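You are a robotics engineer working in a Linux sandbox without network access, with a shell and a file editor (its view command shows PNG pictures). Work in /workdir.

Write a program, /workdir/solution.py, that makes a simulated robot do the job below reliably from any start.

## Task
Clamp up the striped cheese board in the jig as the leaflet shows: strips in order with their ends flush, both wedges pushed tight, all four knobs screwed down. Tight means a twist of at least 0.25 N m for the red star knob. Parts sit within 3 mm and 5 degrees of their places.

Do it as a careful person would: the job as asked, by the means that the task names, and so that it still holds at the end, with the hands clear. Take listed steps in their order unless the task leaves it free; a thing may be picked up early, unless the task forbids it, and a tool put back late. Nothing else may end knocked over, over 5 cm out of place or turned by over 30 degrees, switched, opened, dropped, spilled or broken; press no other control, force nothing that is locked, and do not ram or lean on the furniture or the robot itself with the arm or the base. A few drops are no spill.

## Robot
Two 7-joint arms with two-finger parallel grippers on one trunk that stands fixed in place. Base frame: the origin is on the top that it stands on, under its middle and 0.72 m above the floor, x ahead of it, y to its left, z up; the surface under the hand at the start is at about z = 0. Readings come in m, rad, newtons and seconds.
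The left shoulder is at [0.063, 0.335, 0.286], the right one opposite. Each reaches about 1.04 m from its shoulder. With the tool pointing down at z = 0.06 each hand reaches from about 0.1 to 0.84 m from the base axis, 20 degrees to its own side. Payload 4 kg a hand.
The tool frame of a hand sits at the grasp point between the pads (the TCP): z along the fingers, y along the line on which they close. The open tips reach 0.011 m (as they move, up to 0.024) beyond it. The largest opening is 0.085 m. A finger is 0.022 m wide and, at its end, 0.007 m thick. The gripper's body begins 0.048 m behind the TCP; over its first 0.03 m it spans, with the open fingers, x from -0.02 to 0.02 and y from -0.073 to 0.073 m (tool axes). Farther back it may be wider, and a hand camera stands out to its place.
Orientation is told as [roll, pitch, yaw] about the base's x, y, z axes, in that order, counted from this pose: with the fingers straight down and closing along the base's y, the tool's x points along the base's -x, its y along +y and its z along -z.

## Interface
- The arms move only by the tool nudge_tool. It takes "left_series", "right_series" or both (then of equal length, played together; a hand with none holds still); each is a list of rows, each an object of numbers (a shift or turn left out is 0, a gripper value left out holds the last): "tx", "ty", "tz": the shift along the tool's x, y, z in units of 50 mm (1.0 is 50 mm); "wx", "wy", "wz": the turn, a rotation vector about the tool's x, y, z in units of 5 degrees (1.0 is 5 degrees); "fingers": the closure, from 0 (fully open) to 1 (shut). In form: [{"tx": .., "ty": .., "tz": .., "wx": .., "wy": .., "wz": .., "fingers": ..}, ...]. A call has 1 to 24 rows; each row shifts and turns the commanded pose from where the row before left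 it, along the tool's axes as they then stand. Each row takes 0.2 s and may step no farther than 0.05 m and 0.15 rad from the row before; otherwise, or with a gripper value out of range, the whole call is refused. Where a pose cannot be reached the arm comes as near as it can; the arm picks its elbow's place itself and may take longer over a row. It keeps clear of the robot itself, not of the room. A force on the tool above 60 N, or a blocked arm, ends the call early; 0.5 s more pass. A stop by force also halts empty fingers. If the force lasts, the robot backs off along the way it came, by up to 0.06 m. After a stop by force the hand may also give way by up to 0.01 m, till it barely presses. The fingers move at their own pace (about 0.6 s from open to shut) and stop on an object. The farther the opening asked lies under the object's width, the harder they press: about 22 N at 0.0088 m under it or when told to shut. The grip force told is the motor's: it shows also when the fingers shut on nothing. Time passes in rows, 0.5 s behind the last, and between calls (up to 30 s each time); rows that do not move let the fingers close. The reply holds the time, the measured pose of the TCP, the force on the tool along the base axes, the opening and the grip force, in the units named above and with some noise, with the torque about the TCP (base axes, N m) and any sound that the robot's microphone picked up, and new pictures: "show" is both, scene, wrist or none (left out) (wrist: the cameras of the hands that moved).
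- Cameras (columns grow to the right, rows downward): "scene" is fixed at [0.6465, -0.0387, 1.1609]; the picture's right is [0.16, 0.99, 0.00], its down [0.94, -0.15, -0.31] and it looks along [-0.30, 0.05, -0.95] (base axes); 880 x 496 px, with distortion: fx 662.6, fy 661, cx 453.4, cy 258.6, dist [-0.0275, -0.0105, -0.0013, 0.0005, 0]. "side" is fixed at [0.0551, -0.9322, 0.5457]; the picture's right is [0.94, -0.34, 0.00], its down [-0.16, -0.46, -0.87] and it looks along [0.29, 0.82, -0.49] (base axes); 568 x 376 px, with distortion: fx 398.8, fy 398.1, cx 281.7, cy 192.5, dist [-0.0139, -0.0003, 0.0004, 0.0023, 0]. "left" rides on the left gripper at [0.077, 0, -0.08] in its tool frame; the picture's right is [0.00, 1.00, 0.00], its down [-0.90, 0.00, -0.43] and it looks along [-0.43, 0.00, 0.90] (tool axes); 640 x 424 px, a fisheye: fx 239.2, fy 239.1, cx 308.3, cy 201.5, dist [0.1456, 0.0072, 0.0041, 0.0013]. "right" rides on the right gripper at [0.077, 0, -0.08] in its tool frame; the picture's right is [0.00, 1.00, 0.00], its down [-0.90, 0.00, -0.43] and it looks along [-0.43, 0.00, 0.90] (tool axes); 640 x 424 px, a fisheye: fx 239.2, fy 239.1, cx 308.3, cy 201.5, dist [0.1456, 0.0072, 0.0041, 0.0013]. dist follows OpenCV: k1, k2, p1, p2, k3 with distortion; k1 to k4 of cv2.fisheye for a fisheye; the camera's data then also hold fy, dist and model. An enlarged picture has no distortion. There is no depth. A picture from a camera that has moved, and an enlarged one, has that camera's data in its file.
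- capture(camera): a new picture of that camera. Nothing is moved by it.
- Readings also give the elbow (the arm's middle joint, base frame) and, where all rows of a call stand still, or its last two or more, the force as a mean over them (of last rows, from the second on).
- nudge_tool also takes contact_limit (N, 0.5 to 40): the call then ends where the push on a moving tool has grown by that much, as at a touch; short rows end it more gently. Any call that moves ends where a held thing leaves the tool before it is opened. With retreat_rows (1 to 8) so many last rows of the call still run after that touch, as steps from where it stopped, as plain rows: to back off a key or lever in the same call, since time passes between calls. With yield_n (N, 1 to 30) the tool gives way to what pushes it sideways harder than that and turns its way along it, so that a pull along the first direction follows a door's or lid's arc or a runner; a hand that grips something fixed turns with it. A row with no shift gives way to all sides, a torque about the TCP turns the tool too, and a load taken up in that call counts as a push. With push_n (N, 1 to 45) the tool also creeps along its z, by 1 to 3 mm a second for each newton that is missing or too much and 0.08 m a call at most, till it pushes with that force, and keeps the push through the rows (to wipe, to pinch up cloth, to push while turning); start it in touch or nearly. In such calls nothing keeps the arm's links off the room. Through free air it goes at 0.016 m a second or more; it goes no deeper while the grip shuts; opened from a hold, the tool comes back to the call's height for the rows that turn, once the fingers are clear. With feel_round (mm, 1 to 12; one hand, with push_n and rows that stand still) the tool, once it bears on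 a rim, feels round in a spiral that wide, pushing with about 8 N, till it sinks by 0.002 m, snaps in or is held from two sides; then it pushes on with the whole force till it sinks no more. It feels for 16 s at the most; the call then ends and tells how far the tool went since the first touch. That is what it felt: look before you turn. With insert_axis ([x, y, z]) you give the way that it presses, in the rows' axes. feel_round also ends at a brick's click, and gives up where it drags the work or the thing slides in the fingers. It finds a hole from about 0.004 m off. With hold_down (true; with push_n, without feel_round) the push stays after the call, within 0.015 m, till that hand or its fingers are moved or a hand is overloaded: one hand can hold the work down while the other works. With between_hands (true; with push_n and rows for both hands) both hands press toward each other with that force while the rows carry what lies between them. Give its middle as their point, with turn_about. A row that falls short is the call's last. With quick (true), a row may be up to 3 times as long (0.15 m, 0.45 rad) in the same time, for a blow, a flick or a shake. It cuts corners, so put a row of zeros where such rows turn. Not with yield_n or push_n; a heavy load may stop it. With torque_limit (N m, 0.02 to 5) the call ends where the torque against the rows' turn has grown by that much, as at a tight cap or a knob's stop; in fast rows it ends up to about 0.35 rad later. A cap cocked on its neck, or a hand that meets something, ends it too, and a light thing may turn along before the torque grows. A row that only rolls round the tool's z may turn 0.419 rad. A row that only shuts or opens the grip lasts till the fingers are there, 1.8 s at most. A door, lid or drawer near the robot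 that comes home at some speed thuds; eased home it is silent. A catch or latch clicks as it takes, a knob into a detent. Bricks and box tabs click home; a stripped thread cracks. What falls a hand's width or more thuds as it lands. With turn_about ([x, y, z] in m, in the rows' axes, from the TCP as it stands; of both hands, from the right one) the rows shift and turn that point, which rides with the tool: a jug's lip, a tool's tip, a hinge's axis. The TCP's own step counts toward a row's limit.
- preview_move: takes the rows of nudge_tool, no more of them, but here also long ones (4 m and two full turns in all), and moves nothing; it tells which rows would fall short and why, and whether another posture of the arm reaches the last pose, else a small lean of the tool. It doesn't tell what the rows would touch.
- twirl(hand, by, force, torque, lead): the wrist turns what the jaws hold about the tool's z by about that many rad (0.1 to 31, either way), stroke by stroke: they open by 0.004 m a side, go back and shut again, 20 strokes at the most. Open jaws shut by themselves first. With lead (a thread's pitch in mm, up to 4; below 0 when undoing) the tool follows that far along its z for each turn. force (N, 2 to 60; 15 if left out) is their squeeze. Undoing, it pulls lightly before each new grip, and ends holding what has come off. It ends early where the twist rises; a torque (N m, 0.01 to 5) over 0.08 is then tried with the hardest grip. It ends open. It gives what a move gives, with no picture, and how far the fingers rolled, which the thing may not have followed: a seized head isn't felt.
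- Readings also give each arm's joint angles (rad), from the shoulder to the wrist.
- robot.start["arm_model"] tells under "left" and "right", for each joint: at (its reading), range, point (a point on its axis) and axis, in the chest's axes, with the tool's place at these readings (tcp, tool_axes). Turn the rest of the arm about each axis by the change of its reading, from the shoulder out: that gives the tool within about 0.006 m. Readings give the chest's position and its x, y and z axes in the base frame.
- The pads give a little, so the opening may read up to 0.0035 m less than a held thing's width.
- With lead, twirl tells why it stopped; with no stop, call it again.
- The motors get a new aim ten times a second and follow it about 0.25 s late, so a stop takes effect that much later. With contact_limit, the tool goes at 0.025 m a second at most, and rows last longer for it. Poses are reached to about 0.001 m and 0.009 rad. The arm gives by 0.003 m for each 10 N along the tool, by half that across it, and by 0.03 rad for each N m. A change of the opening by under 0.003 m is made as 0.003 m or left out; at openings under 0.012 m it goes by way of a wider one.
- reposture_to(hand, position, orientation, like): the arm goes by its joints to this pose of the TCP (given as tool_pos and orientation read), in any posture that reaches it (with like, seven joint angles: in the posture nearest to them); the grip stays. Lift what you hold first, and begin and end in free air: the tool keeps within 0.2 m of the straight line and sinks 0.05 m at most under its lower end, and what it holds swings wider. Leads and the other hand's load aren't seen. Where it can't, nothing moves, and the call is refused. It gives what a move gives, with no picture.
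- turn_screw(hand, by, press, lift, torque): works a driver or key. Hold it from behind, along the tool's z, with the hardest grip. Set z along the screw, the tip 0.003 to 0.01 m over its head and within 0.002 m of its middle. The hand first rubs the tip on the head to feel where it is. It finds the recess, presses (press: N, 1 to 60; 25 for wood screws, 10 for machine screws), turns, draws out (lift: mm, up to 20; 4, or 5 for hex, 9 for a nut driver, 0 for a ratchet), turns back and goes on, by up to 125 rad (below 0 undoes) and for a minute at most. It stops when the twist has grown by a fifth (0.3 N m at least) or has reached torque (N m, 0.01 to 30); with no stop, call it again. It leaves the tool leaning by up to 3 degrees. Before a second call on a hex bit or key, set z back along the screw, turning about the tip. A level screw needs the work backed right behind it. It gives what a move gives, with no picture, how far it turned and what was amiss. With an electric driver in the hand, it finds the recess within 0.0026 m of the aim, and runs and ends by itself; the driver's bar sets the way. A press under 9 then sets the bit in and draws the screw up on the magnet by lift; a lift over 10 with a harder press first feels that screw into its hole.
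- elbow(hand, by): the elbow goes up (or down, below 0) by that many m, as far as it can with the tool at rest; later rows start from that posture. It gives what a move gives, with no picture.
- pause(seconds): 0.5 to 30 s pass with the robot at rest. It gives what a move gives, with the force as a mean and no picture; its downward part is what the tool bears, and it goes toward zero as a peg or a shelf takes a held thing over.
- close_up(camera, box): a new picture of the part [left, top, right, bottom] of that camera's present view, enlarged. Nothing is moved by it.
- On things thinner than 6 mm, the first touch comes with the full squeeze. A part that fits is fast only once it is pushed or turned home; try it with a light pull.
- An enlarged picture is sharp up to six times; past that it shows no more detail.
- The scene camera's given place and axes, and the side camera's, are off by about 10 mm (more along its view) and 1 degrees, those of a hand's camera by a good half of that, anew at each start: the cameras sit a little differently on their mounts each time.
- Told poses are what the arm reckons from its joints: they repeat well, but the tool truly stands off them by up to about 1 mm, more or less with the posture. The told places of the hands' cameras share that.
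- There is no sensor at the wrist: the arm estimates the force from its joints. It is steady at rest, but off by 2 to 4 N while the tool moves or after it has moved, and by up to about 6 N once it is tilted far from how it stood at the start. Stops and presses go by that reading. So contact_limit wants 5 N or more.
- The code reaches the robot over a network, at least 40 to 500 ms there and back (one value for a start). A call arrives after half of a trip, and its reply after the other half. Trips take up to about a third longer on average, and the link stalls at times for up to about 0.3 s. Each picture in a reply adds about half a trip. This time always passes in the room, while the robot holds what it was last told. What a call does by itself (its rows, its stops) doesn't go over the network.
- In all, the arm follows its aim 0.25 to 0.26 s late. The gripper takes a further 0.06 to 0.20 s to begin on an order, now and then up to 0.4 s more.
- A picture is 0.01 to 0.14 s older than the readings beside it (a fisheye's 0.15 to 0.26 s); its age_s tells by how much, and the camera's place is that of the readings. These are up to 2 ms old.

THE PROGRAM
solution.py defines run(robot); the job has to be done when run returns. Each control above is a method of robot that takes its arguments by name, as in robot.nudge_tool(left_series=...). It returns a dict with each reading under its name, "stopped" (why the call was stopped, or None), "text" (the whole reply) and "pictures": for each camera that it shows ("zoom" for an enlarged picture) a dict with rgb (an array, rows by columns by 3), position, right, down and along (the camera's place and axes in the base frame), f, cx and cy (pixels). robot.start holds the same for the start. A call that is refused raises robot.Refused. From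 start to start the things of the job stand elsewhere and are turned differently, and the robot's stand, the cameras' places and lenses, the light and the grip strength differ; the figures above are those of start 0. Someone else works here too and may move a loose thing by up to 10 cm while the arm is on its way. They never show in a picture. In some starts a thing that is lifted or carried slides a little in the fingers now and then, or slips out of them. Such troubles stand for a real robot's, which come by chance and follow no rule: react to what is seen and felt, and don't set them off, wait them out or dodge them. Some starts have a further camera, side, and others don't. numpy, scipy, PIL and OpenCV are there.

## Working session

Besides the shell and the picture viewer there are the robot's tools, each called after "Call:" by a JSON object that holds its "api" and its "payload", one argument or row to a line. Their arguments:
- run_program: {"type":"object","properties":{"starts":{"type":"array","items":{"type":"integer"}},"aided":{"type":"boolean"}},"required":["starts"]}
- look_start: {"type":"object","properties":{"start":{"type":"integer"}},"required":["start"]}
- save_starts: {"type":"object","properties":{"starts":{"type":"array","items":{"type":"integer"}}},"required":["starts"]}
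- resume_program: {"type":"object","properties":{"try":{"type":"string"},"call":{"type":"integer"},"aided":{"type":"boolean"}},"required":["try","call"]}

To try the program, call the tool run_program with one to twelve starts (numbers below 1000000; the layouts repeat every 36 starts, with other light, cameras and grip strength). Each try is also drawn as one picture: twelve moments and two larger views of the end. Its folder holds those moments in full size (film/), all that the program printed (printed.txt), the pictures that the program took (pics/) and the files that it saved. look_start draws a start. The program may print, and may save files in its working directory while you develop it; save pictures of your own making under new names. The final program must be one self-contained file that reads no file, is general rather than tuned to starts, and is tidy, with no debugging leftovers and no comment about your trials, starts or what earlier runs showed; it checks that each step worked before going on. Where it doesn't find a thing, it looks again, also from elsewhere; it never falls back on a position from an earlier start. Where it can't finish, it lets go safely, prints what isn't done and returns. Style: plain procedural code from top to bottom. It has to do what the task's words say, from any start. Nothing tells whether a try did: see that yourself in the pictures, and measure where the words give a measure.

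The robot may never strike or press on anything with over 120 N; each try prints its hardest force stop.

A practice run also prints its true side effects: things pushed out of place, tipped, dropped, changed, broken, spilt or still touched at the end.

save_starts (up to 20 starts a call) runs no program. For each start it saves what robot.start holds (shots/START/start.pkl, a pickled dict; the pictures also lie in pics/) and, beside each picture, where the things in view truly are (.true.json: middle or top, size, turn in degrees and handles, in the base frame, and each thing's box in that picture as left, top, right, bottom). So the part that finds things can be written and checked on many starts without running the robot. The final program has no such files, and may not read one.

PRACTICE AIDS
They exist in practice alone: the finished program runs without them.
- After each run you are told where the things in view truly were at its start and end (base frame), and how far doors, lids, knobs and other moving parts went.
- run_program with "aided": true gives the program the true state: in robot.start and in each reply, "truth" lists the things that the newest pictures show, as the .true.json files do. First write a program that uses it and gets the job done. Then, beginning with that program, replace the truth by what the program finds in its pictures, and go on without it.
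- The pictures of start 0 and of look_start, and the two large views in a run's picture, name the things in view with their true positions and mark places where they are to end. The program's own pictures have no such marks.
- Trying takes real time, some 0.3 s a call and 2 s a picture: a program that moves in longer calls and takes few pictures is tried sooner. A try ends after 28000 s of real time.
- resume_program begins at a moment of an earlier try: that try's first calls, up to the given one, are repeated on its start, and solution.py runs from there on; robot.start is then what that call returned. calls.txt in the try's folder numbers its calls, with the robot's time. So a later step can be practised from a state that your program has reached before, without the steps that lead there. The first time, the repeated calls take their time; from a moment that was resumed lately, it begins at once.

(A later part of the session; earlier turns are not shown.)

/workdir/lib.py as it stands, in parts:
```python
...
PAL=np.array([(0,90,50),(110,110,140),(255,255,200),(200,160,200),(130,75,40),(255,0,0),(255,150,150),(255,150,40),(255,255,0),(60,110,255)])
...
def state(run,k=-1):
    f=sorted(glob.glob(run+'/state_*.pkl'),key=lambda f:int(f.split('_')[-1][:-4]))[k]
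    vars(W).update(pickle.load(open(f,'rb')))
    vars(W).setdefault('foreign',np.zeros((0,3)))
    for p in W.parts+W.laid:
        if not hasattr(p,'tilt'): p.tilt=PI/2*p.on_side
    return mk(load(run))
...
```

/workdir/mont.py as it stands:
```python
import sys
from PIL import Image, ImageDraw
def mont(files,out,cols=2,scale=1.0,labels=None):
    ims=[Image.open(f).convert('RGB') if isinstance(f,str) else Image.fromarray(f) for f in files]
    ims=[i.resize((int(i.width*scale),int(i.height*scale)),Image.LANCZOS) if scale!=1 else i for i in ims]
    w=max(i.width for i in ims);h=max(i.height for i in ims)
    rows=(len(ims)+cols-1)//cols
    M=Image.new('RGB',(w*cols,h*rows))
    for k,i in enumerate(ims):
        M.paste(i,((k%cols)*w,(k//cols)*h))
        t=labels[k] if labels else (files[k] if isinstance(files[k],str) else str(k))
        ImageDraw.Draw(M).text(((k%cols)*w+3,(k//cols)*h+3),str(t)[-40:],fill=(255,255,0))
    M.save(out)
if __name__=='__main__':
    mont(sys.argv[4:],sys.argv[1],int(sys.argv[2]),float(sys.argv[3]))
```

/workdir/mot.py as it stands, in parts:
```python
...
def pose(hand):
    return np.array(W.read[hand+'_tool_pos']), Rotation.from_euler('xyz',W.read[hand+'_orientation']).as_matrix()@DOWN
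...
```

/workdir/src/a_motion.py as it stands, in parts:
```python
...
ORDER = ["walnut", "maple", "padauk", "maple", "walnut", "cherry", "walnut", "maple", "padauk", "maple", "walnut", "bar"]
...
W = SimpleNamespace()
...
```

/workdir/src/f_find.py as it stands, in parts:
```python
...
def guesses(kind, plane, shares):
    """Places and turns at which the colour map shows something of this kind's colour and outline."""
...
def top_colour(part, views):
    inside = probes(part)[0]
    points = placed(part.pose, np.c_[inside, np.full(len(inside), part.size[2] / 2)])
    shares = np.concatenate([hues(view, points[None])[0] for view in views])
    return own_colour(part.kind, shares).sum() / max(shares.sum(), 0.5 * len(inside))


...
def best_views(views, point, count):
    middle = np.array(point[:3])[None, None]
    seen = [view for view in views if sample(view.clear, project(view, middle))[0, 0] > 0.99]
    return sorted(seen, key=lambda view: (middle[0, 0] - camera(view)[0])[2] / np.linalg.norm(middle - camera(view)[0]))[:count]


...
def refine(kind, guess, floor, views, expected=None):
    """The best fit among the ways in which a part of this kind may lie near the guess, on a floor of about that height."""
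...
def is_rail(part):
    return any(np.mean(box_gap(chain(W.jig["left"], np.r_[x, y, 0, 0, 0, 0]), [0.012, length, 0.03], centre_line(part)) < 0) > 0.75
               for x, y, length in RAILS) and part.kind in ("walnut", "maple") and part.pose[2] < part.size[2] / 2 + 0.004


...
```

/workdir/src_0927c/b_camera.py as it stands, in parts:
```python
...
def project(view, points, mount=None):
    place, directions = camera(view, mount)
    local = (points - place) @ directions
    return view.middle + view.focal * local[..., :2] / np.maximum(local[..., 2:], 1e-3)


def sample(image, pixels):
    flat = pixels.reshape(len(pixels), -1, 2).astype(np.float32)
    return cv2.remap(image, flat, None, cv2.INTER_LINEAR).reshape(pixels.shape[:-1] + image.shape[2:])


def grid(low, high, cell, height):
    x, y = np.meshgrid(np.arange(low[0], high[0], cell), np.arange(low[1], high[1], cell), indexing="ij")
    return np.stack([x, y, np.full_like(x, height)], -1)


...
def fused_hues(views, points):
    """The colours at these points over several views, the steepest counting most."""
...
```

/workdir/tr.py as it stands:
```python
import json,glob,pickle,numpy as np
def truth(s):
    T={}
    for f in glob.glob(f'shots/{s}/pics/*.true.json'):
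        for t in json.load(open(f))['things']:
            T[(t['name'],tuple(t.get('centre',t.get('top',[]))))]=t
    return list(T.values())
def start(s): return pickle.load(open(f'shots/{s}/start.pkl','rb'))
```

Call:
{"api": "run_program", "payload": {
  "starts": [36,37,38,39,40,41,42,43,44,45,46,47]
}}

```text
start 36: the program ran to its end; ended at 1943 s after 690 calls; force stops 0; side effects: none; picture: runs/033_start36/film.png
truly, at the start (base frame, m): walnut strip middle [0.343, 0.345, 0.016], turned -90.0 degrees; maple strip middle [0.336, -0.162, 0.016], turned -89.0 degrees; padauk strip middle [0.231, 0.276, 0.013], turned -102.0 degrees; maple strip middle [0.318, -0.379, 0.016], turned -91.0 degrees; walnut strip middle [0.339, 0.436, 0.016], turned -91.0 degrees; cherry strip middle [0.32, -0.238, 0.016], turned -97.0 degrees; walnut strip middle [0.441, 0.225, 0.013], turned 95.0 degrees; maple strip middle [0.342, 0.4, 0.016], turned -90.0 degrees; padauk strip middle [0.254, -0.343, 0.014], turned -86.0 degrees; maple strip middle [0.147, 0.195, 0.01], turned -97.0 degrees; walnut strip middle [0.28, -0.489, 0.01], turned 104.0 degrees; pressure bar middle [0.333, -0.43, 0.015], turned -90.0 degrees; yellow wedge middle [0.465, -0.327, 0.016], turned 14.0 degrees; clamping caul middle [0.505, 0.04, 0.012], turned -90.0 degrees; yellow wedge middle [0.462, -0.246, 0.016], turned 168.0 degrees; clamping caul middle [0.56, -0.351, 0.012], turned -80.0 degrees
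truly, at the end (base frame, m): walnut strip middle [0.348, 0.067, 0.028], turned -90.0 degrees; maple strip middle [0.348, -0.02, 0.028], turned -90.0 degrees; padauk strip middle [0.348, 0.096, 0.028], turned -90.0 degrees; maple strip middle [0.348, 0.082, 0.028], turned -90.0 degrees; walnut strip middle [0.348, -0.035, 0.028], turned -90.0 degrees; cherry strip middle [0.348, 0.045, 0.028], turned -90.0 degrees; walnut strip middle [0.348, 0.125, 0.028], turned 90.0 degrees; maple strip middle [0.348, 0.008, 0.028], turned -90.0 degrees; padauk strip middle [0.348, -0.006, 0.028], turned -90.0 degrees; maple strip middle [0.348, 0.11, 0.028], turned -90.0 degrees; walnut strip middle [0.348, 0.023, 0.028], turned -90.0 degrees; pressure bar middle [0.348, -0.051, 0.027], turned -90.0 degrees; yellow wedge middle [0.322, -0.068, 0.034], turned -84.0 degrees; clamping caul middle [0.282, 0.02, 0.049], turned 90.0 degrees; yellow wedge middle [0.374, -0.068, 0.034], turned 84.0 degrees; clamping caul middle [0.414, 0.02, 0.049], turned 90.0 degrees
The board is clamped up.
time 1943 real 2975 1 surveys

start 37: the program ran to its end; ended at 2440 s after 755 calls; force stops 0; side effects: none; picture: runs/033_start37/film.png
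truly, at the start (base frame, m): walnut strip middle [0.344, 0.348, 0.016], turned -86.0 degrees; maple strip middle [0.171, -0.431, 0.01], turned 105.0 degrees; padauk strip middle [0.25, 0.3, 0.014], turned 86.0 degrees; maple strip middle [0.469, -0.424, 0.01], turned 174.0 degrees; walnut strip middle [0.335, 0.47, 0.016], turned -87.0 degrees; cherry strip middle [0.267, -0.253, 0.015], turned 117.0 degrees; walnut strip middle [0.223, 0.203, 0.013], turned 90.0 degrees; maple strip middle [0.328, 0.401, 0.016], turned -86.0 degrees; padauk strip middle [0.622, -0.339, 0.01], turned -149.0 degrees; maple strip middle [0.321, 0.258, 0.016], turned -91.0 degrees; walnut strip middle [0.25, -0.144, 0.007], turned 94.0 degrees; pressure bar middle [0.396, -0.407, 0.014], turned -168.0 degrees; yellow wedge middle [0.316, -0.364, 0.016], turned 87.0 degrees; clamping caul middle [0.485, -0.004, 0.012], turned -89.0 degrees; yellow wedge middle [0.441, -0.203, 0.016], turned -83.0 degrees; clamping caul middle [0.536, -0.345, 0.012], turned -93.0 degrees
truly, at the end (base frame, m): walnut strip middle [0.348, 0.125, 0.028], turned -90.0 degrees; maple strip middle [0.346, -0.02, 0.028], turned 90.0 degrees; padauk strip middle [0.346, -0.006, 0.028], turned 90.0 degrees; maple strip middle [0.348, 0.11, 0.028], turned -90.0 degrees; walnut strip middle [0.347, 0.067, 0.028], turned -90.0 degrees; cherry strip middle [0.347, 0.045, 0.028], turned -90.0 degrees; walnut strip middle [0.347, 0.023, 0.028], turned -90.0 degrees; maple strip middle [0.348, 0.082, 0.028], turned -90.0 degrees; padauk strip middle [0.347, 0.096, 0.028], turned -90.0 degrees; maple strip middle [0.347, 0.008, 0.028], turned -90.0 degrees; walnut strip middle [0.346, -0.035, 0.028], turned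 90.0 degrees; pressure bar middle [0.348, -0.051, 0.027], turned -90.0 degrees; yellow wedge middle [0.374, -0.068, 0.034], turned 85.0 degrees; clamping caul middle [0.414, 0.02, 0.049], turned -90.0 degrees; yellow wedge middle [0.322, -0.068, 0.034], turned -85.0 degrees; clamping caul middle [0.282, 0.021, 0.049], turned 90.0 degrees
The board is clamped up.
time 2440 real 3748 2 surveys

start 38: the program ran to its end; ended at 3688 s after 919 calls; force stops 0; side effects: none; picture: runs/033_start38/film.png
truly, at the start (base frame, m): walnut strip middle [0.253, 0.355, 0.014], turned -81.0 degrees; maple strip middle [0.272, -0.163, 0.015], turned 86.0 degrees; padauk strip middle [0.336, 0.31, 0.016], turned -89.0 degrees; maple strip middle [0.469, -0.463, 0.01], turned 179.0 degrees; walnut strip middle [0.467, 0.417, 0.01], turned -165.0 degrees; cherry strip middle [0.342, -0.213, 0.016], turned -92.0 degrees; walnut strip middle [0.327, 0.216, 0.016], turned -98.0 degrees; maple strip middle [0.33, 0.422, 0.016], turned -88.0 degrees; padauk strip middle [0.315, -0.456, 0.014], turned -102.0 degrees; maple strip middle [0.346, 0.269, 0.016], turned -92.0 degrees; walnut strip middle [0.255, -0.28, 0.014], turned -90.0 degrees; pressure bar middle [0.341, -0.377, 0.015], turned -71.0 degrees; yellow wedge middle [0.62, -0.344, 0.016], turned -160.0 degrees; clamping caul middle [0.496, 0.008, 0.012], turned -91.0 degrees; yellow wedge middle [0.604, -0.237, 0.016], turned -166.0 degrees; clamping caul middle [0.524, -0.339, 0.012], turned -85.0 degrees
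truly, at the end (base frame, m): walnut strip middle [0.348, -0.035, 0.028], turned -90.0 degrees; maple strip middle [0.348, -0.02, 0.028], turned -90.0 degrees; padauk strip middle [0.348, -0.006, 0.028], turned -90.0 degrees; maple strip middle [0.348, 0.11, 0.028], turned -90.0 degrees; walnut strip middle [0.348, 0.067, 0.028], turned -90.0 degrees; cherry strip middle [0.348, 0.045, 0.028], turned 90.0 degrees; walnut strip middle [0.348, 0.125, 0.028], turned -90.0 degrees; maple strip middle [0.348, 0.008, 0.028], turned -90.0 degrees; padauk strip middle [0.348, 0.096, 0.028], turned -90.0 degrees; maple strip middle [0.348, 0.082, 0.028], turned -90.0 degrees; walnut strip middle [0.348, 0.023, 0.028], turned -90.0 degrees; pressure bar middle [0.347, -0.051, 0.027], turned -90.0 degrees; yellow wedge middle [0.322, -0.068, 0.034], turned -84.0 degrees; clamping caul middle [0.283, 0.021, 0.049], turned -90.0 degrees; yellow wedge middle [0.374, -0.068, 0.034], turned 85.0 degrees; clamping caul middle [0.414, 0.02, 0.049], turned 90.0 degrees
The board is clamped up.
time 3688 real 6628 2 surveys

start 39: the program ran to its end; ended at 2210 s after 711 calls; force stops 0; side effects: none; picture: runs/033_start39/film.png
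truly, at the start (base frame, m): walnut strip middle [0.318, 0.359, 0.016], turned -91.0 degrees; maple strip middle [0.322, -0.176, 0.016], turned -87.0 degrees; padauk strip middle [0.295, 0.286, 0.015], turned 94.0 degrees; maple strip middle [0.318, -0.412, 0.016], turned -91.0 degrees; walnut strip middle [0.316, 0.486, 0.01], turned -84.0 degrees; cherry strip middle [0.348, -0.225, 0.016], turned -88.0 degrees; walnut strip middle [0.32, 0.238, 0.016], turned -91.0 degrees; maple strip middle [0.23, 0.423, 0.013], turned -82.0 degrees; padauk strip middle [0.378, -0.331, 0.016], turned 91.0 degrees; maple strip middle [0.214, 0.113, 0.01], turned 5.0 degrees; walnut strip middle [0.333, -0.279, 0.016], turned -97.0 degrees; pressure bar middle [0.461, -0.481, 0.009], turned 163.0 degrees; yellow wedge middle [0.671, -0.262, 0.016], turned 107.0 degrees; clamping caul middle [0.492, 0.072, 0.012], turned -94.0 degrees; yellow wedge middle [0.451, -0.176, 0.016], turned 95.0 degrees; clamping caul middle [0.535, -0.335, 0.012], turned -86.0 degrees
truly, at the end (base frame, m): walnut strip middle [0.348, -0.035, 0.028], turned -90.0 degrees; maple strip middle [0.348, 0.082, 0.028], turned -90.0 degrees; padauk strip middle [0.348, -0.006, 0.028], turned 90.0 degrees; maple strip middle [0.348, 0.11, 0.028], turned -90.0 degrees; walnut strip middle [0.347, 0.023, 0.028], turned -90.0 degrees; cherry strip middle [0.347, 0.045, 0.028], turned -90.0 degrees; walnut strip middle [0.348, 0.067, 0.028], turned -90.0 degrees; maple strip middle [0.348, -0.02, 0.028], turned -90.0 degrees; padauk strip middle [0.348, 0.096, 0.028], turned 90.0 degrees; maple strip middle [0.348, 0.008, 0.028], turned 90.0 degrees; walnut strip middle [0.348, 0.125, 0.028], turned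 -90.0 degrees; pressure bar middle [0.348, -0.051, 0.027], turned -90.0 degrees; yellow wedge middle [0.375, -0.068, 0.034], turned 85.0 degrees; clamping caul middle [0.281, 0.02, 0.049], turned -90.0 degrees; yellow wedge middle [0.322, -0.068, 0.034], turned -85.0 degrees; clamping caul middle [0.415, 0.021, 0.049], turned 90.0 degrees
The board is clamped up.
time 2210 real 3311 1 surveys

start 40: the program ran to its end; ended at 2131 s after 789 calls; force stops 0; side effects: none; picture: runs/033_start40/film.png
truly, at the start (base frame, m): walnut strip middle [0.334, 0.338, 0.016], turned -90.0 degrees; maple strip middle [0.246, -0.154, 0.014], turned -87.0 degrees; padauk strip middle [0.517, 0.275, 0.01], turned 89.0 degrees; maple strip middle [0.415, -0.393, 0.014], turned -87.0 degrees; walnut strip middle [0.261, 0.405, 0.015], turned -80.0 degrees; cherry strip middle [0.344, -0.243, 0.016], turned -91.0 degrees; walnut strip middle [0.569, 0.383, 0.01], turned 166.0 degrees; maple strip middle [0.128, 0.123, 0.01], turned 47.0 degrees; padauk strip middle [0.329, -0.334, 0.016], turned -91.0 degrees; maple strip middle [0.339, 0.285, 0.016], turned -73.0 degrees; walnut strip middle [0.336, -0.289, 0.016], turned -89.0 degrees; pressure bar middle [0.443, -0.488, 0.012], turned -108.0 degrees; yellow wedge middle [0.521, -0.395, 0.016], turned -1.0 degrees; clamping caul middle [0.484, -0.048, 0.012], turned -96.0 degrees; yellow wedge middle [0.484, -0.31, 0.016], turned 62.0 degrees; clamping caul middle [0.605, -0.368, 0.012], turned 96.0 degrees
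truly, at the end (base frame, m): walnut strip middle [0.348, 0.067, 0.028], turned -90.0 degrees; maple strip middle [0.348, 0.082, 0.028], turned 90.0 degrees; padauk strip middle [0.346, -0.006, 0.028], turned 90.0 degrees; maple strip middle [0.347, 0.008, 0.028], turned -90.0 degrees; walnut strip middle [0.345, -0.035, 0.028], turned -90.0 degrees; cherry strip middle [0.347, 0.045, 0.028], turned -90.0 degrees; walnut strip middle [0.348, 0.125, 0.028], turned -90.0 degrees; maple strip middle [0.346, -0.02, 0.028], turned 90.0 degrees; padauk strip middle [0.348, 0.096, 0.028], turned -90.0 degrees; maple strip middle [0.348, 0.11, 0.028], turned -90.0 degrees; walnut strip middle [0.347, 0.023, 0.028], turned -90.0 degrees; pressure bar middle [0.349, -0.051, 0.027], turned -152.0 degrees; yellow wedge middle [0.323, -0.068, 0.034], turned -85.0 degrees; clamping caul middle [0.282, 0.02, 0.049], turned 90.0 degrees; yellow wedge middle [0.375, -0.068, 0.034], turned 85.0 degrees; clamping caul middle [0.415, 0.02, 0.049], turned -90.0 degrees
The board is clamped up.
time 2131 real 3090 3 surveys

start 41: the program ran to its end; ended at 1268 s after 723 calls; force stops 0; side effects: none; picture: runs/033_start41/film.png
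truly, at the start (base frame, m): walnut strip middle [0.333, 0.354, 0.016], turned -85.0 degrees; maple strip middle [0.214, -0.18, 0.013], turned -92.0 degrees; padauk strip middle [0.281, 0.312, 0.016], turned 94.0 degrees; maple strip middle [0.239, -0.497, 0.01], turned -114.0 degrees; walnut strip middle [0.251, 0.484, 0.01], turned 88.0 degrees; cherry strip middle [0.348, -0.228, 0.016], turned -85.0 degrees; walnut strip middle [0.624, 0.339, 0.01], turned -65.0 degrees; maple strip middle [0.25, 0.413, 0.014], turned -80.0 degrees; padauk strip middle [0.276, -0.355, 0.016], turned -91.0 degrees; maple strip middle [0.33, 0.266, 0.016], turned -89.0 degrees; walnut strip middle [0.326, -0.297, 0.016], turned -83.0 degrees; pressure bar middle [0.32, -0.397, 0.015], turned -83.0 degrees; yellow wedge middle [0.445, -0.367, 0.016], turned 173.0 degrees; clamping caul middle [0.491, -0.01, 0.012], turned -91.0 degrees; yellow wedge middle [0.408, -0.478, 0.016], turned -5.0 degrees; clamping caul middle [0.57, -0.383, 0.012], turned -74.0 degrees
truly, at the end (base frame, m): walnut strip middle [0.348, 0.067, 0.028], turned -90.0 degrees; maple strip middle [0.348, 0.082, 0.028], turned -90.0 degrees; padauk strip middle [0.348, 0.096, 0.028], turned -90.0 degrees; maple strip middle [0.348, 0.008, 0.028], turned -90.0 degrees; walnut strip middle [0.348, 0.023, 0.028], turned 90.0 degrees; cherry strip middle [0.348, 0.045, 0.028], turned -90.0 degrees; walnut strip middle [0.623, 0.339, 0.01], turned -65.0 degrees; maple strip middle [0.348, -0.02, 0.028], turned -90.0 degrees; padauk strip middle [0.348, -0.006, 0.028], turned -90.0 degrees; maple strip middle [0.348, 0.11, 0.028], turned -90.0 degrees; walnut strip middle [0.348, 0.125, 0.028], turned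 -90.0 degrees; pressure bar middle [0.32, -0.397, 0.015], turned -83.0 degrees; yellow wedge middle [0.445, -0.367, 0.016], turned 173.0 degrees; clamping caul middle [0.491, -0.01, 0.012], turned -91.0 degrees; yellow wedge middle [0.408, -0.478, 0.016], turned -5.0 degrees; clamping caul middle [0.57, -0.383, 0.012], turned -74.0 degrees
Stopped: the next step does not succeed
Not done: walnut strip 11, pressure bar, wedge 1, wedge 2, caul 1, caul 2, knob 1, knob 2, knob 3, knob 4
time 1268 real 2090 13 surveys

start 42: the program ran to its end; ended at 1422 s after 774 calls; force stops 0; side effects: none; picture: runs/033_start42/film.png
truly, at the start (base frame, m): walnut strip middle [0.322, 0.355, 0.016], turned -90.0 degrees; maple strip middle [0.353, -0.159, 0.016], turned -90.0 degrees; padauk strip middle [0.336, 0.31, 0.016], turned -89.0 degrees; maple strip middle [0.333, -0.381, 0.016], turned -97.0 degrees; walnut strip middle [0.237, 0.468, 0.01], turned -73.0 degrees; cherry strip middle [0.348, -0.255, 0.016], turned -89.0 degrees; walnut strip middle [0.326, 0.205, 0.016], turned -96.0 degrees; maple strip middle [0.335, 0.393, 0.016], turned -85.0 degrees; padauk strip middle [0.469, -0.446, 0.01], turned -23.0 degrees; maple strip middle [0.254, 0.265, 0.014], turned -100.0 degrees; walnut strip middle [0.204, -0.528, 0.01], turned -147.0 degrees; pressure bar middle [0.325, -0.425, 0.015], turned -89.0 degrees; yellow wedge middle [0.199, -0.251, 0.016], turned 52.0 degrees; clamping caul middle [0.484, 0.038, 0.012], turned -92.0 degrees; yellow wedge middle [0.7, -0.258, 0.016], turned 178.0 degrees; clamping caul middle [0.54, -0.378, 0.012], turned -88.0 degrees
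truly, at the end (base frame, m): walnut strip middle [0.348, 0.067, 0.028], turned -90.0 degrees; maple strip middle [0.348, 0.008, 0.028], turned -90.0 degrees; padauk strip middle [0.348, 0.096, 0.028], turned -90.0 degrees; maple strip middle [0.348, 0.11, 0.028], turned -90.0 degrees; walnut strip middle [0.348, -0.035, 0.028], turned -90.0 degrees; cherry strip middle [0.348, 0.045, 0.028], turned -90.0 degrees; walnut strip middle [0.348, 0.125, 0.028], turned -90.0 degrees; maple strip middle [0.348, 0.082, 0.028], turned -90.0 degrees; padauk strip middle [0.348, -0.006, 0.028], turned 90.0 degrees; maple strip middle [0.348, -0.02, 0.028], turned -90.0 degrees; walnut strip middle [0.348, 0.023, 0.028], turned -90.0 degrees; pressure bar middle [0.348, -0.051, 0.027], turned -90.0 degrees; yellow wedge middle [0.321, -0.068, 0.034], turned -84.0 degrees; clamping caul middle [0.484, 0.038, 0.012], turned -92.0 degrees; yellow wedge middle [0.7, -0.258, 0.016], turned 178.0 degrees; clamping caul middle [0.54, -0.378, 0.012], turned -88.0 degrees
Stopped: the next step does not succeed
Not done: wedge 2, caul 1, caul 2, knob 1, knob 2, knob 3, knob 4
time 1422 real 2279 13 surveys

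start 43: the program ran to its end; ended at 2855 s after 923 calls; force stops 1, the hardest at 60 N; side effects: none; picture: runs/033_start43/film.png
truly, at the start (base frame, m): walnut strip middle [0.338, 0.356, 0.016], turned -84.0 degrees; maple strip middle [0.323, -0.157, 0.016], turned -98.0 degrees; padauk strip middle [0.325, 0.306, 0.016], turned -90.0 degrees; maple strip middle [0.543, -0.223, 0.01], turned -88.0 degrees; walnut strip middle [0.247, 0.464, 0.014], turned -80.0 degrees; cherry strip middle [0.329, -0.237, 0.016], turned -95.0 degrees; walnut strip middle [0.325, 0.185, 0.007], turned 90.0 degrees; maple strip middle [0.351, 0.412, 0.016], turned -84.0 degrees; padauk strip middle [0.319, -0.333, 0.016], turned -101.0 degrees; maple strip middle [0.326, 0.259, 0.016], turned -92.0 degrees; walnut strip middle [0.333, -0.287, 0.016], turned -91.0 degrees; pressure bar middle [0.159, -0.417, 0.009], turned -77.0 degrees; yellow wedge middle [0.378, -0.473, 0.016], turned -110.0 degrees; clamping caul middle [0.495, 0.039, 0.012], turned -85.0 degrees; yellow wedge middle [0.507, -0.328, 0.016], turned 109.0 degrees; clamping caul middle [0.587, -0.411, 0.012], turned 85.0 degrees
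truly, at the end (base frame, m): walnut strip middle [0.348, 0.067, 0.028], turned -90.0 degrees; maple strip middle [0.348, 0.082, 0.028], turned 90.0 degrees; padauk strip middle [0.348, 0.096, 0.028], turned -90.0 degrees; maple strip middle [0.347, 0.11, 0.028], turned 90.0 degrees; walnut strip middle [0.348, 0.023, 0.028], turned -90.0 degrees; cherry strip middle [0.348, 0.045, 0.028], turned -90.0 degrees; walnut strip middle [0.348, -0.035, 0.028], turned 90.0 degrees; maple strip middle [0.348, -0.02, 0.028], turned -90.0 degrees; padauk strip middle [0.348, -0.006, 0.028], turned -90.0 degrees; maple strip middle [0.348, 0.008, 0.028], turned -90.0 degrees; walnut strip middle [0.348, 0.125, 0.028], turned -90.0 degrees; pressure bar middle [0.348, -0.051, 0.027], turned 90.0 degrees; yellow wedge middle [0.374, -0.068, 0.034], turned 85.0 degrees; clamping caul middle [0.282, 0.02, 0.049], turned -90.0 degrees; yellow wedge middle [0.323, -0.068, 0.034], turned -85.0 degrees; clamping caul middle [0.415, 0.02, 0.049], turned -90.0 degrees
The board is clamped up.
time 2855 real 4349 5 surveys

start 44: the program ran to its end; ended at 1492 s after 778 calls; force stops 0; side effects: none; picture: runs/033_start44/film.png
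truly, at the start (base frame, m): walnut strip middle [0.621, 0.402, 0.01], turned 88.0 degrees; maple strip middle [0.263, -0.172, 0.015], turned 101.0 degrees; padauk strip middle [0.33, 0.316, 0.016], turned -87.0 degrees; maple strip middle [0.34, -0.377, 0.016], turned -90.0 degrees; walnut strip middle [0.325, 0.44, 0.016], turned -93.0 degrees; cherry strip middle [0.348, -0.236, 0.016], turned -90.0 degrees; walnut strip middle [0.369, 0.209, 0.015], turned -111.0 degrees; maple strip middle [0.309, 0.369, 0.016], turned -79.0 degrees; padauk strip middle [0.34, -0.33, 0.016], turned -98.0 degrees; maple strip middle [0.33, 0.268, 0.016], turned -88.0 degrees; walnut strip middle [0.327, -0.283, 0.016], turned -96.0 degrees; pressure bar middle [0.324, -0.473, 0.013], turned -144.0 degrees; yellow wedge middle [0.537, -0.231, 0.016], turned 114.0 degrees; clamping caul middle [0.485, 0.009, 0.012], turned -93.0 degrees; yellow wedge middle [0.473, -0.217, 0.016], turned 153.0 degrees; clamping caul middle [0.585, -0.4, 0.012], turned -143.0 degrees
truly, at the end (base frame, m): walnut strip middle [0.621, 0.402, 0.01], turned 88.0 degrees; maple strip middle [0.348, -0.02, 0.028], turned 90.0 degrees; padauk strip middle [0.348, 0.096, 0.028], turned -90.0 degrees; maple strip middle [0.348, 0.11, 0.028], turned -90.0 degrees; walnut strip middle [0.348, 0.125, 0.028], turned -90.0 degrees; cherry strip middle [0.348, 0.045, 0.028], turned -90.0 degrees; walnut strip middle [0.348, 0.067, 0.028], turned -90.0 degrees; maple strip middle [0.348, 0.008, 0.028], turned -90.0 degrees; padauk strip middle [0.348, -0.006, 0.028], turned -90.0 degrees; maple strip middle [0.348, 0.082, 0.028], turned -90.0 degrees; walnut strip middle [0.348, 0.023, 0.028], turned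 -90.0 degrees; pressure bar middle [0.324, -0.473, 0.013], turned -144.0 degrees; yellow wedge middle [0.537, -0.231, 0.016], turned 114.0 degrees; clamping caul middle [0.485, 0.009, 0.012], turned -93.0 degrees; yellow wedge middle [0.473, -0.217, 0.016], turned 153.0 degrees; clamping caul middle [0.585, -0.4, 0.012], turned -143.0 degrees
Stopped: the next step does not succeed
Not done: walnut strip 11, pressure bar, wedge 1, wedge 2, caul 1, caul 2, knob 1, knob 2, knob 3, knob 4
time 1492 real 2336 15 surveys

start 45: the program ran to its end; ended at 1601 s after 858 calls; force stops 0; side effects: none; picture: runs/033_start45/film.png
truly, at the start (base frame, m): walnut strip middle [0.33, 0.354, 0.016], turned -91.0 degrees; maple strip middle [0.316, -0.173, 0.016], turned -93.0 degrees; padauk strip middle [0.337, 0.31, 0.016], turned -93.0 degrees; maple strip middle [0.316, -0.386, 0.016], turned -87.0 degrees; walnut strip middle [0.508, 0.454, 0.01], turned 90.0 degrees; cherry strip middle [0.348, -0.232, 0.016], turned -90.0 degrees; walnut strip middle [0.255, 0.218, 0.014], turned -94.0 degrees; maple strip middle [0.341, 0.406, 0.016], turned -102.0 degrees; padauk strip middle [0.302, -0.344, 0.016], turned 92.0 degrees; maple strip middle [0.334, 0.272, 0.016], turned -91.0 degrees; walnut strip middle [0.317, -0.303, 0.016], turned -92.0 degrees; pressure bar middle [0.348, -0.479, 0.013], turned -41.0 degrees; yellow wedge middle [0.549, -0.232, 0.016], turned 83.0 degrees; clamping caul middle [0.475, 0.0, 0.012], turned -91.0 degrees; yellow wedge middle [0.621, -0.289, 0.016], turned -92.0 degrees; clamping caul middle [0.556, -0.428, 0.012], turned -40.0 degrees
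truly, at the end (base frame, m): walnut strip middle [0.348, 0.125, 0.028], turned -90.0 degrees; maple strip middle [0.348, 0.008, 0.028], turned -90.0 degrees; padauk strip middle [0.348, -0.006, 0.028], turned -90.0 degrees; maple strip middle [0.316, -0.386, 0.016], turned -87.0 degrees; walnut strip middle [0.348, 0.023, 0.028], turned 90.0 degrees; cherry strip middle [0.348, 0.045, 0.028], turned -90.0 degrees; walnut strip middle [0.255, 0.218, 0.014], turned -94.0 degrees; maple strip middle [0.348, 0.11, 0.028], turned -90.0 degrees; padauk strip middle [0.348, 0.096, 0.028], turned 90.0 degrees; maple strip middle [0.348, 0.082, 0.028], turned -90.0 degrees; walnut strip middle [0.348, 0.067, 0.028], turned -90.0 degrees; pressure bar middle [0.348, -0.479, 0.013], turned -41.0 degrees; yellow wedge middle [0.549, -0.232, 0.016], turned 83.0 degrees; clamping caul middle [0.475, 0.0, 0.012], turned -91.0 degrees; yellow wedge middle [0.621, -0.289, 0.016], turned -92.0 degrees; clamping caul middle [0.556, -0.428, 0.012], turned -40.0 degrees
Stopped: the next step does not succeed
Not done: maple strip 10, walnut strip 11, pressure bar, wedge 1, wedge 2, caul 1, caul 2, knob 1, knob 2, knob 3, knob 4
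time 1601 real 2687 19 surveys

start 46: the program ran to its end; ended at 2148 s after 734 calls; force stops 0; side effects: none; picture: runs/033_start46/film.png
truly, at the start (base frame, m): walnut strip middle [0.335, 0.427, 0.016], turned -81.0 degrees; maple strip middle [0.151, -0.093, 0.01], turned -116.0 degrees; padauk strip middle [0.349, 0.351, 0.016], turned -89.0 degrees; maple strip middle [0.325, -0.345, 0.016], turned -90.0 degrees; walnut strip middle [0.219, 0.54, 0.01], turned 93.0 degrees; cherry strip middle [0.336, -0.184, 0.016], turned -91.0 degrees; walnut strip middle [0.342, 0.234, 0.01], turned -90.0 degrees; maple strip middle [0.318, 0.474, 0.016], turned 88.0 degrees; padauk strip middle [0.327, -0.281, 0.016], turned -87.0 degrees; maple strip middle [0.326, 0.29, 0.016], turned -102.0 degrees; walnut strip middle [0.316, -0.242, 0.016], turned -86.0 degrees; pressure bar middle [0.377, -0.397, 0.015], turned 94.0 degrees; yellow wedge middle [0.461, -0.12, 0.016], turned 114.0 degrees; clamping caul middle [0.509, 0.068, 0.012], turned -92.0 degrees; yellow wedge middle [0.57, -0.296, 0.016], turned -78.0 degrees; clamping caul middle [0.494, -0.329, 0.012], turned 87.0 degrees
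truly, at the end (base frame, m): walnut strip middle [0.348, 0.175, 0.028], turned -90.0 degrees; maple strip middle [0.348, 0.132, 0.028], turned -90.0 degrees; padauk strip middle [0.348, 0.146, 0.028], turned -90.0 degrees; maple strip middle [0.347, 0.03, 0.028], turned -90.0 degrees; walnut strip middle [0.348, 0.073, 0.028], turned 90.0 degrees; cherry strip middle [0.348, 0.095, 0.028], turned -90.0 degrees; walnut strip middle [0.347, 0.015, 0.028], turned -90.0 degrees; maple strip middle [0.348, 0.16, 0.028], turned 90.0 degrees; padauk strip middle [0.347, 0.044, 0.028], turned -90.0 degrees; maple strip middle [0.348, 0.058, 0.028], turned -90.0 degrees; walnut strip middle [0.348, 0.117, 0.028], turned -90.0 degrees; pressure bar middle [0.348, -0.001, 0.027], turned 90.0 degrees; yellow wedge middle [0.374, -0.018, 0.034], turned 85.0 degrees; clamping caul middle [0.282, 0.07, 0.049], turned -90.0 degrees; yellow wedge middle [0.323, -0.018, 0.034], turned -85.0 degrees; clamping caul middle [0.413, 0.07, 0.049], turned -90.0 degrees
The board is clamped up.
time 2148 real 3338 2 surveys

start 47: the program ran to its end; ended at 2319 s after 734 calls; force stops 0; side effects: none; picture: runs/033_start47/film.png
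truly, at the start (base frame, m): walnut strip middle [0.351, 0.368, 0.016], turned -89.0 degrees; maple strip middle [0.32, -0.166, 0.016], turned -85.0 degrees; padauk strip middle [0.32, 0.314, 0.016], turned -92.0 degrees; maple strip middle [0.422, -0.493, 0.01], turned 60.0 degrees; walnut strip middle [0.341, 0.488, 0.007], turned 93.0 degrees; cherry strip middle [0.326, -0.236, 0.016], turned -86.0 degrees; walnut strip middle [0.345, 0.216, 0.016], turned -99.0 degrees; maple strip middle [0.337, 0.405, 0.016], turned -91.0 degrees; padauk strip middle [0.255, -0.342, 0.014], turned -93.0 degrees; maple strip middle [0.331, 0.269, 0.016], turned -85.0 degrees; walnut strip middle [0.34, -0.295, 0.016], turned -92.0 degrees; pressure bar middle [0.41, -0.403, 0.014], turned -100.0 degrees; yellow wedge middle [0.594, -0.25, 0.016], turned 2.0 degrees; clamping caul middle [0.494, 0.051, 0.012], turned 90.0 degrees; yellow wedge middle [0.425, -0.334, 0.016], turned -84.0 degrees; clamping caul middle [0.537, -0.33, 0.012], turned -89.0 degrees
truly, at the end (base frame, m): walnut strip middle [0.348, 0.023, 0.028], turned -90.0 degrees; maple strip middle [0.348, 0.11, 0.028], turned -90.0 degrees; padauk strip middle [0.348, 0.096, 0.028], turned -90.0 degrees; maple strip middle [0.348, 0.082, 0.028], turned 90.0 degrees; walnut strip middle [0.348, -0.035, 0.028], turned 90.0 degrees; cherry strip middle [0.348, 0.045, 0.028], turned -90.0 degrees; walnut strip middle [0.348, 0.067, 0.028], turned -90.0 degrees; maple strip middle [0.348, 0.008, 0.028], turned -90.0 degrees; padauk strip middle [0.348, -0.006, 0.028], turned -90.0 degrees; maple strip middle [0.347, -0.02, 0.028], turned -90.0 degrees; walnut strip middle [0.348, 0.125, 0.028], turned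 -90.0 degrees; pressure bar middle [0.348, -0.051, 0.027], turned -90.0 degrees; yellow wedge middle [0.375, -0.068, 0.034], turned 84.0 degrees; clamping caul middle [0.283, 0.02, 0.049], turned 90.0 degrees; yellow wedge middle [0.323, -0.068, 0.034], turned -85.0 degrees; clamping caul middle [0.414, 0.02, 0.049], turned 90.0 degrees
The board is clamped up.
time 2319 real 3382 1 surveys
```

```bash
cd /workdir; for s in 41 44 42; do echo "--- $s"; grep -v "jig in view\|CHECKPOINT\|lies" runs/033_start$s/log.txt | tail -9 | cut -c1-210; done; echo; echo --- 45;  grep "stock\|plan\|look\|grip\|LOST\|GIVE\|NOT\|route" runs/033_start45/log.txt | tail -32 | cut -c1-190
```

```text
--- 41
599 1026s LOST walnut [ 0.624  0.34   0.112 -2.7    0.002  0.   ]
599 1026s SURVEY
629 1066s stock 9 of 13 min 0.34301427 []
629 1066s SURVEY
659 1123s stock 8 of 11 min 0.5373679073248503 []
659 1123s SURVEY
689 1186s stock 8 of 12 min 0.49547702762365026 []
689 1186s SURVEY
719 1244s stock 9 of 12 min 0.3004596 []
--- 44
653 1208s stock 8 of 10 min 0.35284248 []
653 1208s SURVEY
683 1275s stock 9 of 13 min 0.37573817 []
683 1275s SURVEY
713 1342s stock 8 of 14 min 0.36563164 []
713 1342s SURVEY
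743 1401s stock 9 of 10 min 0.36516106 []
743 1401s SURVEY
773 1465s stock 9 of 15 min 0.40608934758943843 []
--- 42
740 1328s plan right wedge [ 0.699 -0.307  0.016 -1.607 -0.    -0.005] hold [-0.    -0.009  0.031 -1.571  0.45   0.   ] 0.066 cost 3.34 False
740 1328s plan right wedge [ 0.698 -0.327  0.016 -1.607 -0.    -0.005] hold [-0.    -0.009  0.031 -1.571  0.45   0.   ] 0.066 cost 3.34 False
740 1328s plan right wedge [ 0.698 -0.347  0.016 -1.607 -0.    -0.005] hold [-0.    -0.009  0.031 -1.571  0.45   0.   ] 0.066 cost 3.33 False
740 1328s SURVEY
770 1390s stock 7 of 9 min 0.421657985520353 []
770 1390s plan right wedge [ 0.7   -0.287  0.016 -1.601 -0.    -0.005] hold [-0.    -0.009  0.031 -1.571  0.45   0.   ] 0.066 cost 3.44 False
770 1390s plan right wedge [ 0.699 -0.307  0.016 -1.601 -0.    -0.005] hold [-0.    -0.009  0.031 -1.571  0.45   0.   ] 0.066 cost 3.34 False
770 1390s plan right wedge [ 0.698 -0.327  0.016 -1.601 -0.    -0.005] hold [-0.    -0.009  0.031 -1.571  0.45   0.   ] 0.066 cost 3.34 False
770 1390s plan right wedge [ 0.698 -0.347  0.016 -1.601 -0.    -0.005] hold [-0.    -0.009  0.031 -1.571  0.45   0.   ] 0.066 cost 3.33 False

--- 45
180 293s look walnut [ 2.  -0.1  1.3  1.5  8.2 13.6] 0 0.71
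183 297s grip walnut 14.0 for 14.0 29.7 [ 0.002 -0.208 -0.33  -3.838 -2.     0.   ]
202 323s plan right cherry [ 0.347 -0.231  0.015  0.007  0.     0.003] hold [ 0.     0.     0.022  3.142 -0.     0.   ] 0.046 cost 2.84 True
205 327s look cherry [  0.8  -0.1   0.8  -4.9 -12.1  -4. ] 0 0.85
208 331s grip cherry 29.9 for 30.0 29.8 [-0.097 -0.072  0.088 -0.531 -0.    -3.   ]
227 357s plan left walnut [ 0.508  0.454  0.009 -0.008  0.     0.031] hold [ 0.     0.     0.023  3.142 -0.     0.   ] 0.03 cost 2.99 True
232 365s look walnut [  0.6  -1.2   1.5   6.1 -17.9 -30.6] 0 0.77
235 369s grip walnut 14.0 for 14.0 30.3 [-0.174 -0.175 -0.13  -4.226  0.    -3.   ]
292 447s stock 12 of 15 min 0.3017689284520935 []
322 507s stock 12 of 16 min 0.33819254234496715 []
352 570s stock 12 of 16 min 0.31247841048825353 []
382 633s stock 11 of 12 min 0.4939059478055174 []
412 692s stock 11 of 14 min 0.4770894240624577 []
442 750s stock 12 of 16 min 0.40797654 []
442 750s plan right maple [ 0.316 -0.172  0.015  3.093  0.    -0.013] hold [ 0.     0.     0.023  0.    -0.     0.   ] 0.032 cost 2.83 True
445 778s look maple [ 0.1 -0.4  1.6 -3.2 23.6 13.3] 0 0.52
448 782s grip maple 15.8 for 16.0 30.1 [ 0.194 -0.98  -0.176 -2.561  1.     3.   ]
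467 807s plan left padauk [ 0.336  0.309  0.015  3.088  0.    -0.009] hold [ 0.     0.     0.023  0.    -0.     0.   ] 0.028 cost 2.81 True
472 817s look padauk [ 1.1 -1.   3.6  1.5 42.3 11.2] 0 0.72
475 822s grip padauk 11.9 for 12.0 30.1 [ 0.101  0.427 -0.383  0.937  0.     4.   ]
524 885s stock 10 of 12 min 0.5281494880951229 []
554 953s stock 11 of 13 min 0.3293107412687916 []
584 1014s stock 10 of 12 min 0.5297825816891913 []
614 1073s stock 10 of 12 min 0.5128780201770251 []
644 1141s stock 11 of 14 min 0.3285223972461555 []
674 1199s stock 11 of 13 min 0.3312031939685646 []
704 1258s stock 10 of 12 min 0.5376578982081657 []
734 1321s stock 11 of 14 min 0.3262574 []
764 1379s stock 10 of 13 min 0.5139959295687621 []
794 1438s stock 10 of 12 min 0.5410156158218857 []
824 1506s stock 10 of 13 min 0.4923574100593191 []
854 1572s stock 11 of 13 min 0.31064765064827604 []
```

```bash
cd /workdir && cat lib.py ld.py t10.py t12.py | head -90; grep -n "stock\|LOST\|plan.*walnut\|look walnut" runs/033_start41/log.txt | cut -c1-150 | tail -18
```

```text
import glob,re,pickle,os,time,sys
import numpy as np
np.set_printoptions(precision=3,suppress=True,linewidth=200)
for f in sorted(glob.glob('/workdir/src/[a-w]_*.py')): exec(compile(open(f).read(),f,'exec'))
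from ld import load
from mont import mont
from tr import truth
def log(*a): print(*a)
def mk(D):
    V=[]
    for d in D:
        v=make_view(d['hand'],d['pic'],d['pose'],d.get('width',0.085));v.tag=d['tag'];v.pose=d['pose'];v.d=d;V.append(v)
    return V
def views_of(run,cal=True):
    D=load(run);W.mount={h:np.zeros(6) for h in OTHER}
    if cal and os.path.exists(run+'/mount.pkl'): W.mount=pickle.load(open(run+'/mount.pkl','rb'))
    return mk(D)
def layout(run): return int(run.split('start')[-1])%36
RUNS=sorted(glob.glob('runs/011_start*'),key=layout)
def draw(view,pieces,pose,img=None,col=(255,0,255),k=1):
    img=cv2.resize(view.rgb,None,fx=k,fy=k,interpolation=cv2.INTER_CUBIC) if img is None else img
    ends=placed(pose,pieces[:,:2]);sight=camera(view)[0]-ends.mean(1)
    ok=np.sum(pieces[:,2]@frame(pose).T*sight,1)>0
    for a,b in (project(view,ends)[ok]+0.5)*k-0.5:
        if np.abs([a,b]).max()<1e4: cv2.line(img,tuple(np.int32(a*16)),tuple(np.int32(b*16)),col,1,cv2.LINE_AA,4)
    return img
def tparts(s):
    out=[]
    for t in truth(s):
        k=t['name'].split()[0] if 'strip' in t['name'] else t['name'].split()[1]
        a=np.radians(t['yaw'])+(PI/2 if t['size'][1]>t['size'][0] else 0);L,w=sorted(t['size'][:2])[::-1];h=t['size'][2]
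        if t['tilt']>60: w,h=h,w
        out.append(SimpleNamespace(kind=k,pose=np.r_[t['centre'],a,0,0],size=np.array([L,w,h]),tilt=t['tilt'],on_side=t['tilt']>60,score=1))
    return out
PAL=np.array([(0,90,50),(110,110,140),(255,255,200),(200,160,200),(130,75,40),(255,0,0),(255,150,150),(255,150,40),(255,255,0),(60,110,255)])
def setup(run):
    V=views_of(run);W.white=pickle.load(open(run+'/white.pkl','rb'));W.jig=pickle.load(open(run+'/jig.pkl','rb'))
    for h in OTHER: W.white.setdefault(h,W.white['left']);W.jig.setdefault(h,W.jig['left'])
    W.foreign=np.zeros((0,3));W.laid=[];W.failed=[];W.surveys=0;W.held={h:None for h in OTHER}
    W.leaflet=fit([v for v in V if v.tag=='sv' and v.place[0]>0.4],edges(rectangle(0,0.297,-0.21,0.21),0,None,[0,2,3]),chain(W.jig["left"],np.r_[0.196,0,0,0,-np.radians(70),0]),[0.008,0.008,1e-4,0.03,0.02,1e-4])[0]
    W.furniture=furniture_points()
    return V
def compare(P,T):
    out=[];T=list(T)
    for p in P:
        if p.kind=='knob': out.append('k%.2f'%p.score+('TILT%.1f'%p.tilt if p.tilt else ''));continue
        c=[q for q in T if q.kind==p.kind and np.linalg.norm(q.pose[:2]-p.pose[:2])<0.015]
        if not c: out.append('FALSE %s %s %.2f'%(p.kind,p.pose[:4],p.score));continue
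        q=c[0];T=[x for x in T if x is not q];e=p.pose-q.pose;e[3]=wrap(e[3],PI)
        if np.abs(e[:3]).max()>0.003 or abs(e[3])>0.04 or bool(p.tilt)!=(q.tilt>60): out.append('%s %s side%d/%d %.2f'%(p.kind,(e*1000).round().astype(int).tolist(),bool(p.tilt),q.tilt,p.score))
    return out,'MISS',[(q.kind,q.pose[:2]) for q in T]
def state(run,k=-1):
    f=sorted(glob.glob(run+'/state_*.pkl'),key=lambda f:int(f.split('_')[-1][:-4]))[k]
    vars(W).update(pickle.load(open(f,'rb')))
    vars(W).setdefault('foreign',np.zeros((0,3)))
    for p in W.parts+W.laid:
        if not hasattr(p,'tilt'): p.tilt=PI/2*p.on_side
    return mk(load(run))
def own_view(view):
    own=SimpleNamespace(**vars(view));pose=view.pose
    own.place,own.axes,own.known=(view.place-pose[:3])@frame(pose),frame(pose).T@view.axes,(None,None);return own
import pickle,cv2,glob,numpy as np
def load(run):
    D=pickle.load(open(run+'/d.pkl','rb'))
    for d in D:
        if d['pic']['rgb'].ndim<3: d['pic']['rgb']=cv2.imdecode(d['pic']['rgb'],1)
    return D
from lib import *
import lib;lib.log=lambda *a: print(*a) if a[0]=="lies" and a[2].max()>0.5 and a[2].argmax() else None
runs={}
for r in sorted(glob.glob('runs/01[2-9]_start*')):
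    if len(glob.glob(r+'/state_*'))and os.path.exists(r+'/d.pkl') and open(r+'/log.txt').readline().split()[1] in ['%ds'%k for k in range(60)]: runs[r.split('start')[1]]=r
print(runs.keys())
def one(run):
    V=state(run,0);W.laid=[];W.surveys=0
    n=int(sorted(glob.glob(run+'/state_*.pkl'),key=lambda f:int(f.split('_')[-1][:-4]))[0].split('_')[-1][:-4])
    V=[v for v in V if int(v.tag.split()[0])<=n and abs(v.place[2]-0.394)<0.012 and abs(wrap(v.pose[3]-PI))<0.2]
    t=time.time();take_stock(V)
    print(run[5:],len(V),'%.1fs'%(time.time()-t),*compare(W.parts,tparts(layout(run))),{k:round(float(min([top_colour(p,best_views(V,p.pose,4)) for p in W.parts if p.kind==k]+[9])),2) for k in ('maple','caul','knob','walnut','padauk','cherry')},flush=True)
from multiprocessing import Pool
cv2.setNumThreads(1)
Pool(2).map(one,list(runs.values()),1)
from lib import *
state('runs/020_start34');V=mk(load('runs/'+sys.argv[1]));ims=[];lab=[]
c=np.array(eval(sys.argv[3]))
for v in V:
    if int(v.tag.split()[0]) in eval(sys.argv[2]):
        p=project(v,c[None])[0];r=v.focal*0.035/np.linalg.norm(v.place-c)
        ims.append(cv2.resize(cv2.getRectSubPix(v.rgb,(int(2*r),int(2*r)),tuple(map(float,p))),(200,200),interpolation=cv2.INTER_CUBIC));lab.append(v.tag[:4])
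mont(ims,'v/a.png',7,1.0,labels=lab)
69:173 279s look walnut [ 0.9 -1.2 -0.7 -1.4 11.3  0.3] 0 0.72
96:222 350s plan left walnut [ 0.25   0.486  0.009  3.105  0.    -0.016] hold [-0.004  0.     0.024  0.    -0.15   0.   ] 0.03 cost 3.67 True
97:227 360s look walnut [ 1.9 -1.7 -0.   1.3 -9.3 14.6] 0 0.77
169:382 582s stock 8 of 12 min 0.5870818510163842 []
175:412 646s stock 8 of 11 min 0.5201796927443917 []
182:442 705s stock 8 of 11 min 0.5393107867754727 []
189:472 762s stock 8 of 11 min 0.5379056929606432 []
196:502 826s stock 8 of 14 min 0.5107605718710989 []
203:532 882s stock 9 of 12 min 0.3317189 []
210:562 934s stock 8 of 11 min 0.572943823800826 []
217:592 995s stock 9 of 13 min 0.33092406 []
218:592 995s plan left walnut [0.624 0.339 0.009 0.442 0.    0.   ] hold [ 0.     0.     0.023  3.142 -0.     0.   ] 0.03 cost 3.10 True
219:595 1021s look walnut [-0.3  0.1 -1.6 -0.2 16.6 -0.9] 0 0.77
224:599 1026s LOST walnut [ 0.624  0.34   0.112 -2.7    0.002  0.   ]
231:629 1066s stock 9 of 13 min 0.34301427 []
238:659 1123s stock 8 of 11 min 0.5373679073248503 []
245:689 1186s stock 8 of 12 min 0.49547702762365026 []
252:719 1244s stock 9 of 12 min 0.3004596 []
```

```bash
cd /workdir && cat > t14.py <<'E'
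"""t14.py (run lastcall kind x y)...: survey views of a point, their hues, and what the finder makes of it"""
from lib import *
import lib;lib.log=lambda *a:None
ims=[];lab=[]
for arg in sys.argv[1:]:
    run,last,kind,x,y=arg.split(',');last=int(last);c=np.array([float(x),float(y),0.019])
    V=[v for v in state('runs/'+run) if last-32<=int(v.tag.split()[0])<=last and 'view_from' in v.tag]
    B=best_views(V,c,4)
    plane=grid(c[:2]-0.1,c[:2]+0.1,0.002,0.022);sh=fused_hues(V,plane)
    for v in B[:3]:
        ims.append(cv2.resize(sample(v.rgb,project(v,grid(c[:2]-0.1,c[:2]+0.1,0.001,0.022))),(200,200)));lab.append(run[-2:]+' '+v.tag[:4])
    while len(ims)%4!=3: ims.append(np.zeros((200,200,3),np.uint8));lab.append('')
    ims.append(cv2.resize(np.uint8(sh@PAL),(200,200),interpolation=cv2.INTER_NEAREST));lab.append(kind)
    print(run,len(V),len(B),W.white,'rgb',[sample(v.rgb,project(v,c[None,None]))[0,0] for v in B])
    for g in guesses(kind,plane,sh)[:3]:
        p=refine(kind,g,0.0035*(kind in ORDER),best_views(V,g,4));print('  ',g[:4],p.pose[:4],'%.2f col %.2f'%(p.score,top_colour(p,B)),p.tilt,is_rail(p))
mont(ims,'v/a.png',4,1.0,labels=lab)
E
python t14.py 033_start41,412,walnut,0.624,0.339 033_start44,683,walnut,0.621,0.402 033_start45,584,maple,0.316,-0.386
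```

```text
033_start41 11 2 {'left': array([0.959, 1.002, 1.039]), 'right': array([1.009, 0.994, 0.997])} rgb [array([211, 189, 162], dtype=uint8), array([237, 215, 197], dtype=uint8)]
   [0.61  0.337 0.012 0.454] [0.613 0.335 0.011 0.442] 0.26 col 0.35 0 False
033_start44 11 2 {'left': array([0.971, 1.009, 1.02 ]), 'right': array([0.982, 0.988, 1.03 ])} rgb [array([223, 204, 177], dtype=uint8), array([211, 194, 168], dtype=uint8)]
033_start45 11 4 {'left': array([0.884, 0.995, 1.12 ]), 'right': array([0.877, 0.985, 1.138])} rgb [array([189, 183, 154], dtype=uint8), array([186, 183, 155], dtype=uint8), array([199, 198, 175], dtype=uint8), array([203, 200, 175], dtype=uint8)]
   [ 0.312 -0.392  0.012  0.   ] [ 0.315 -0.385  0.015  0.041] 0.41 col 0.37 0 False
```

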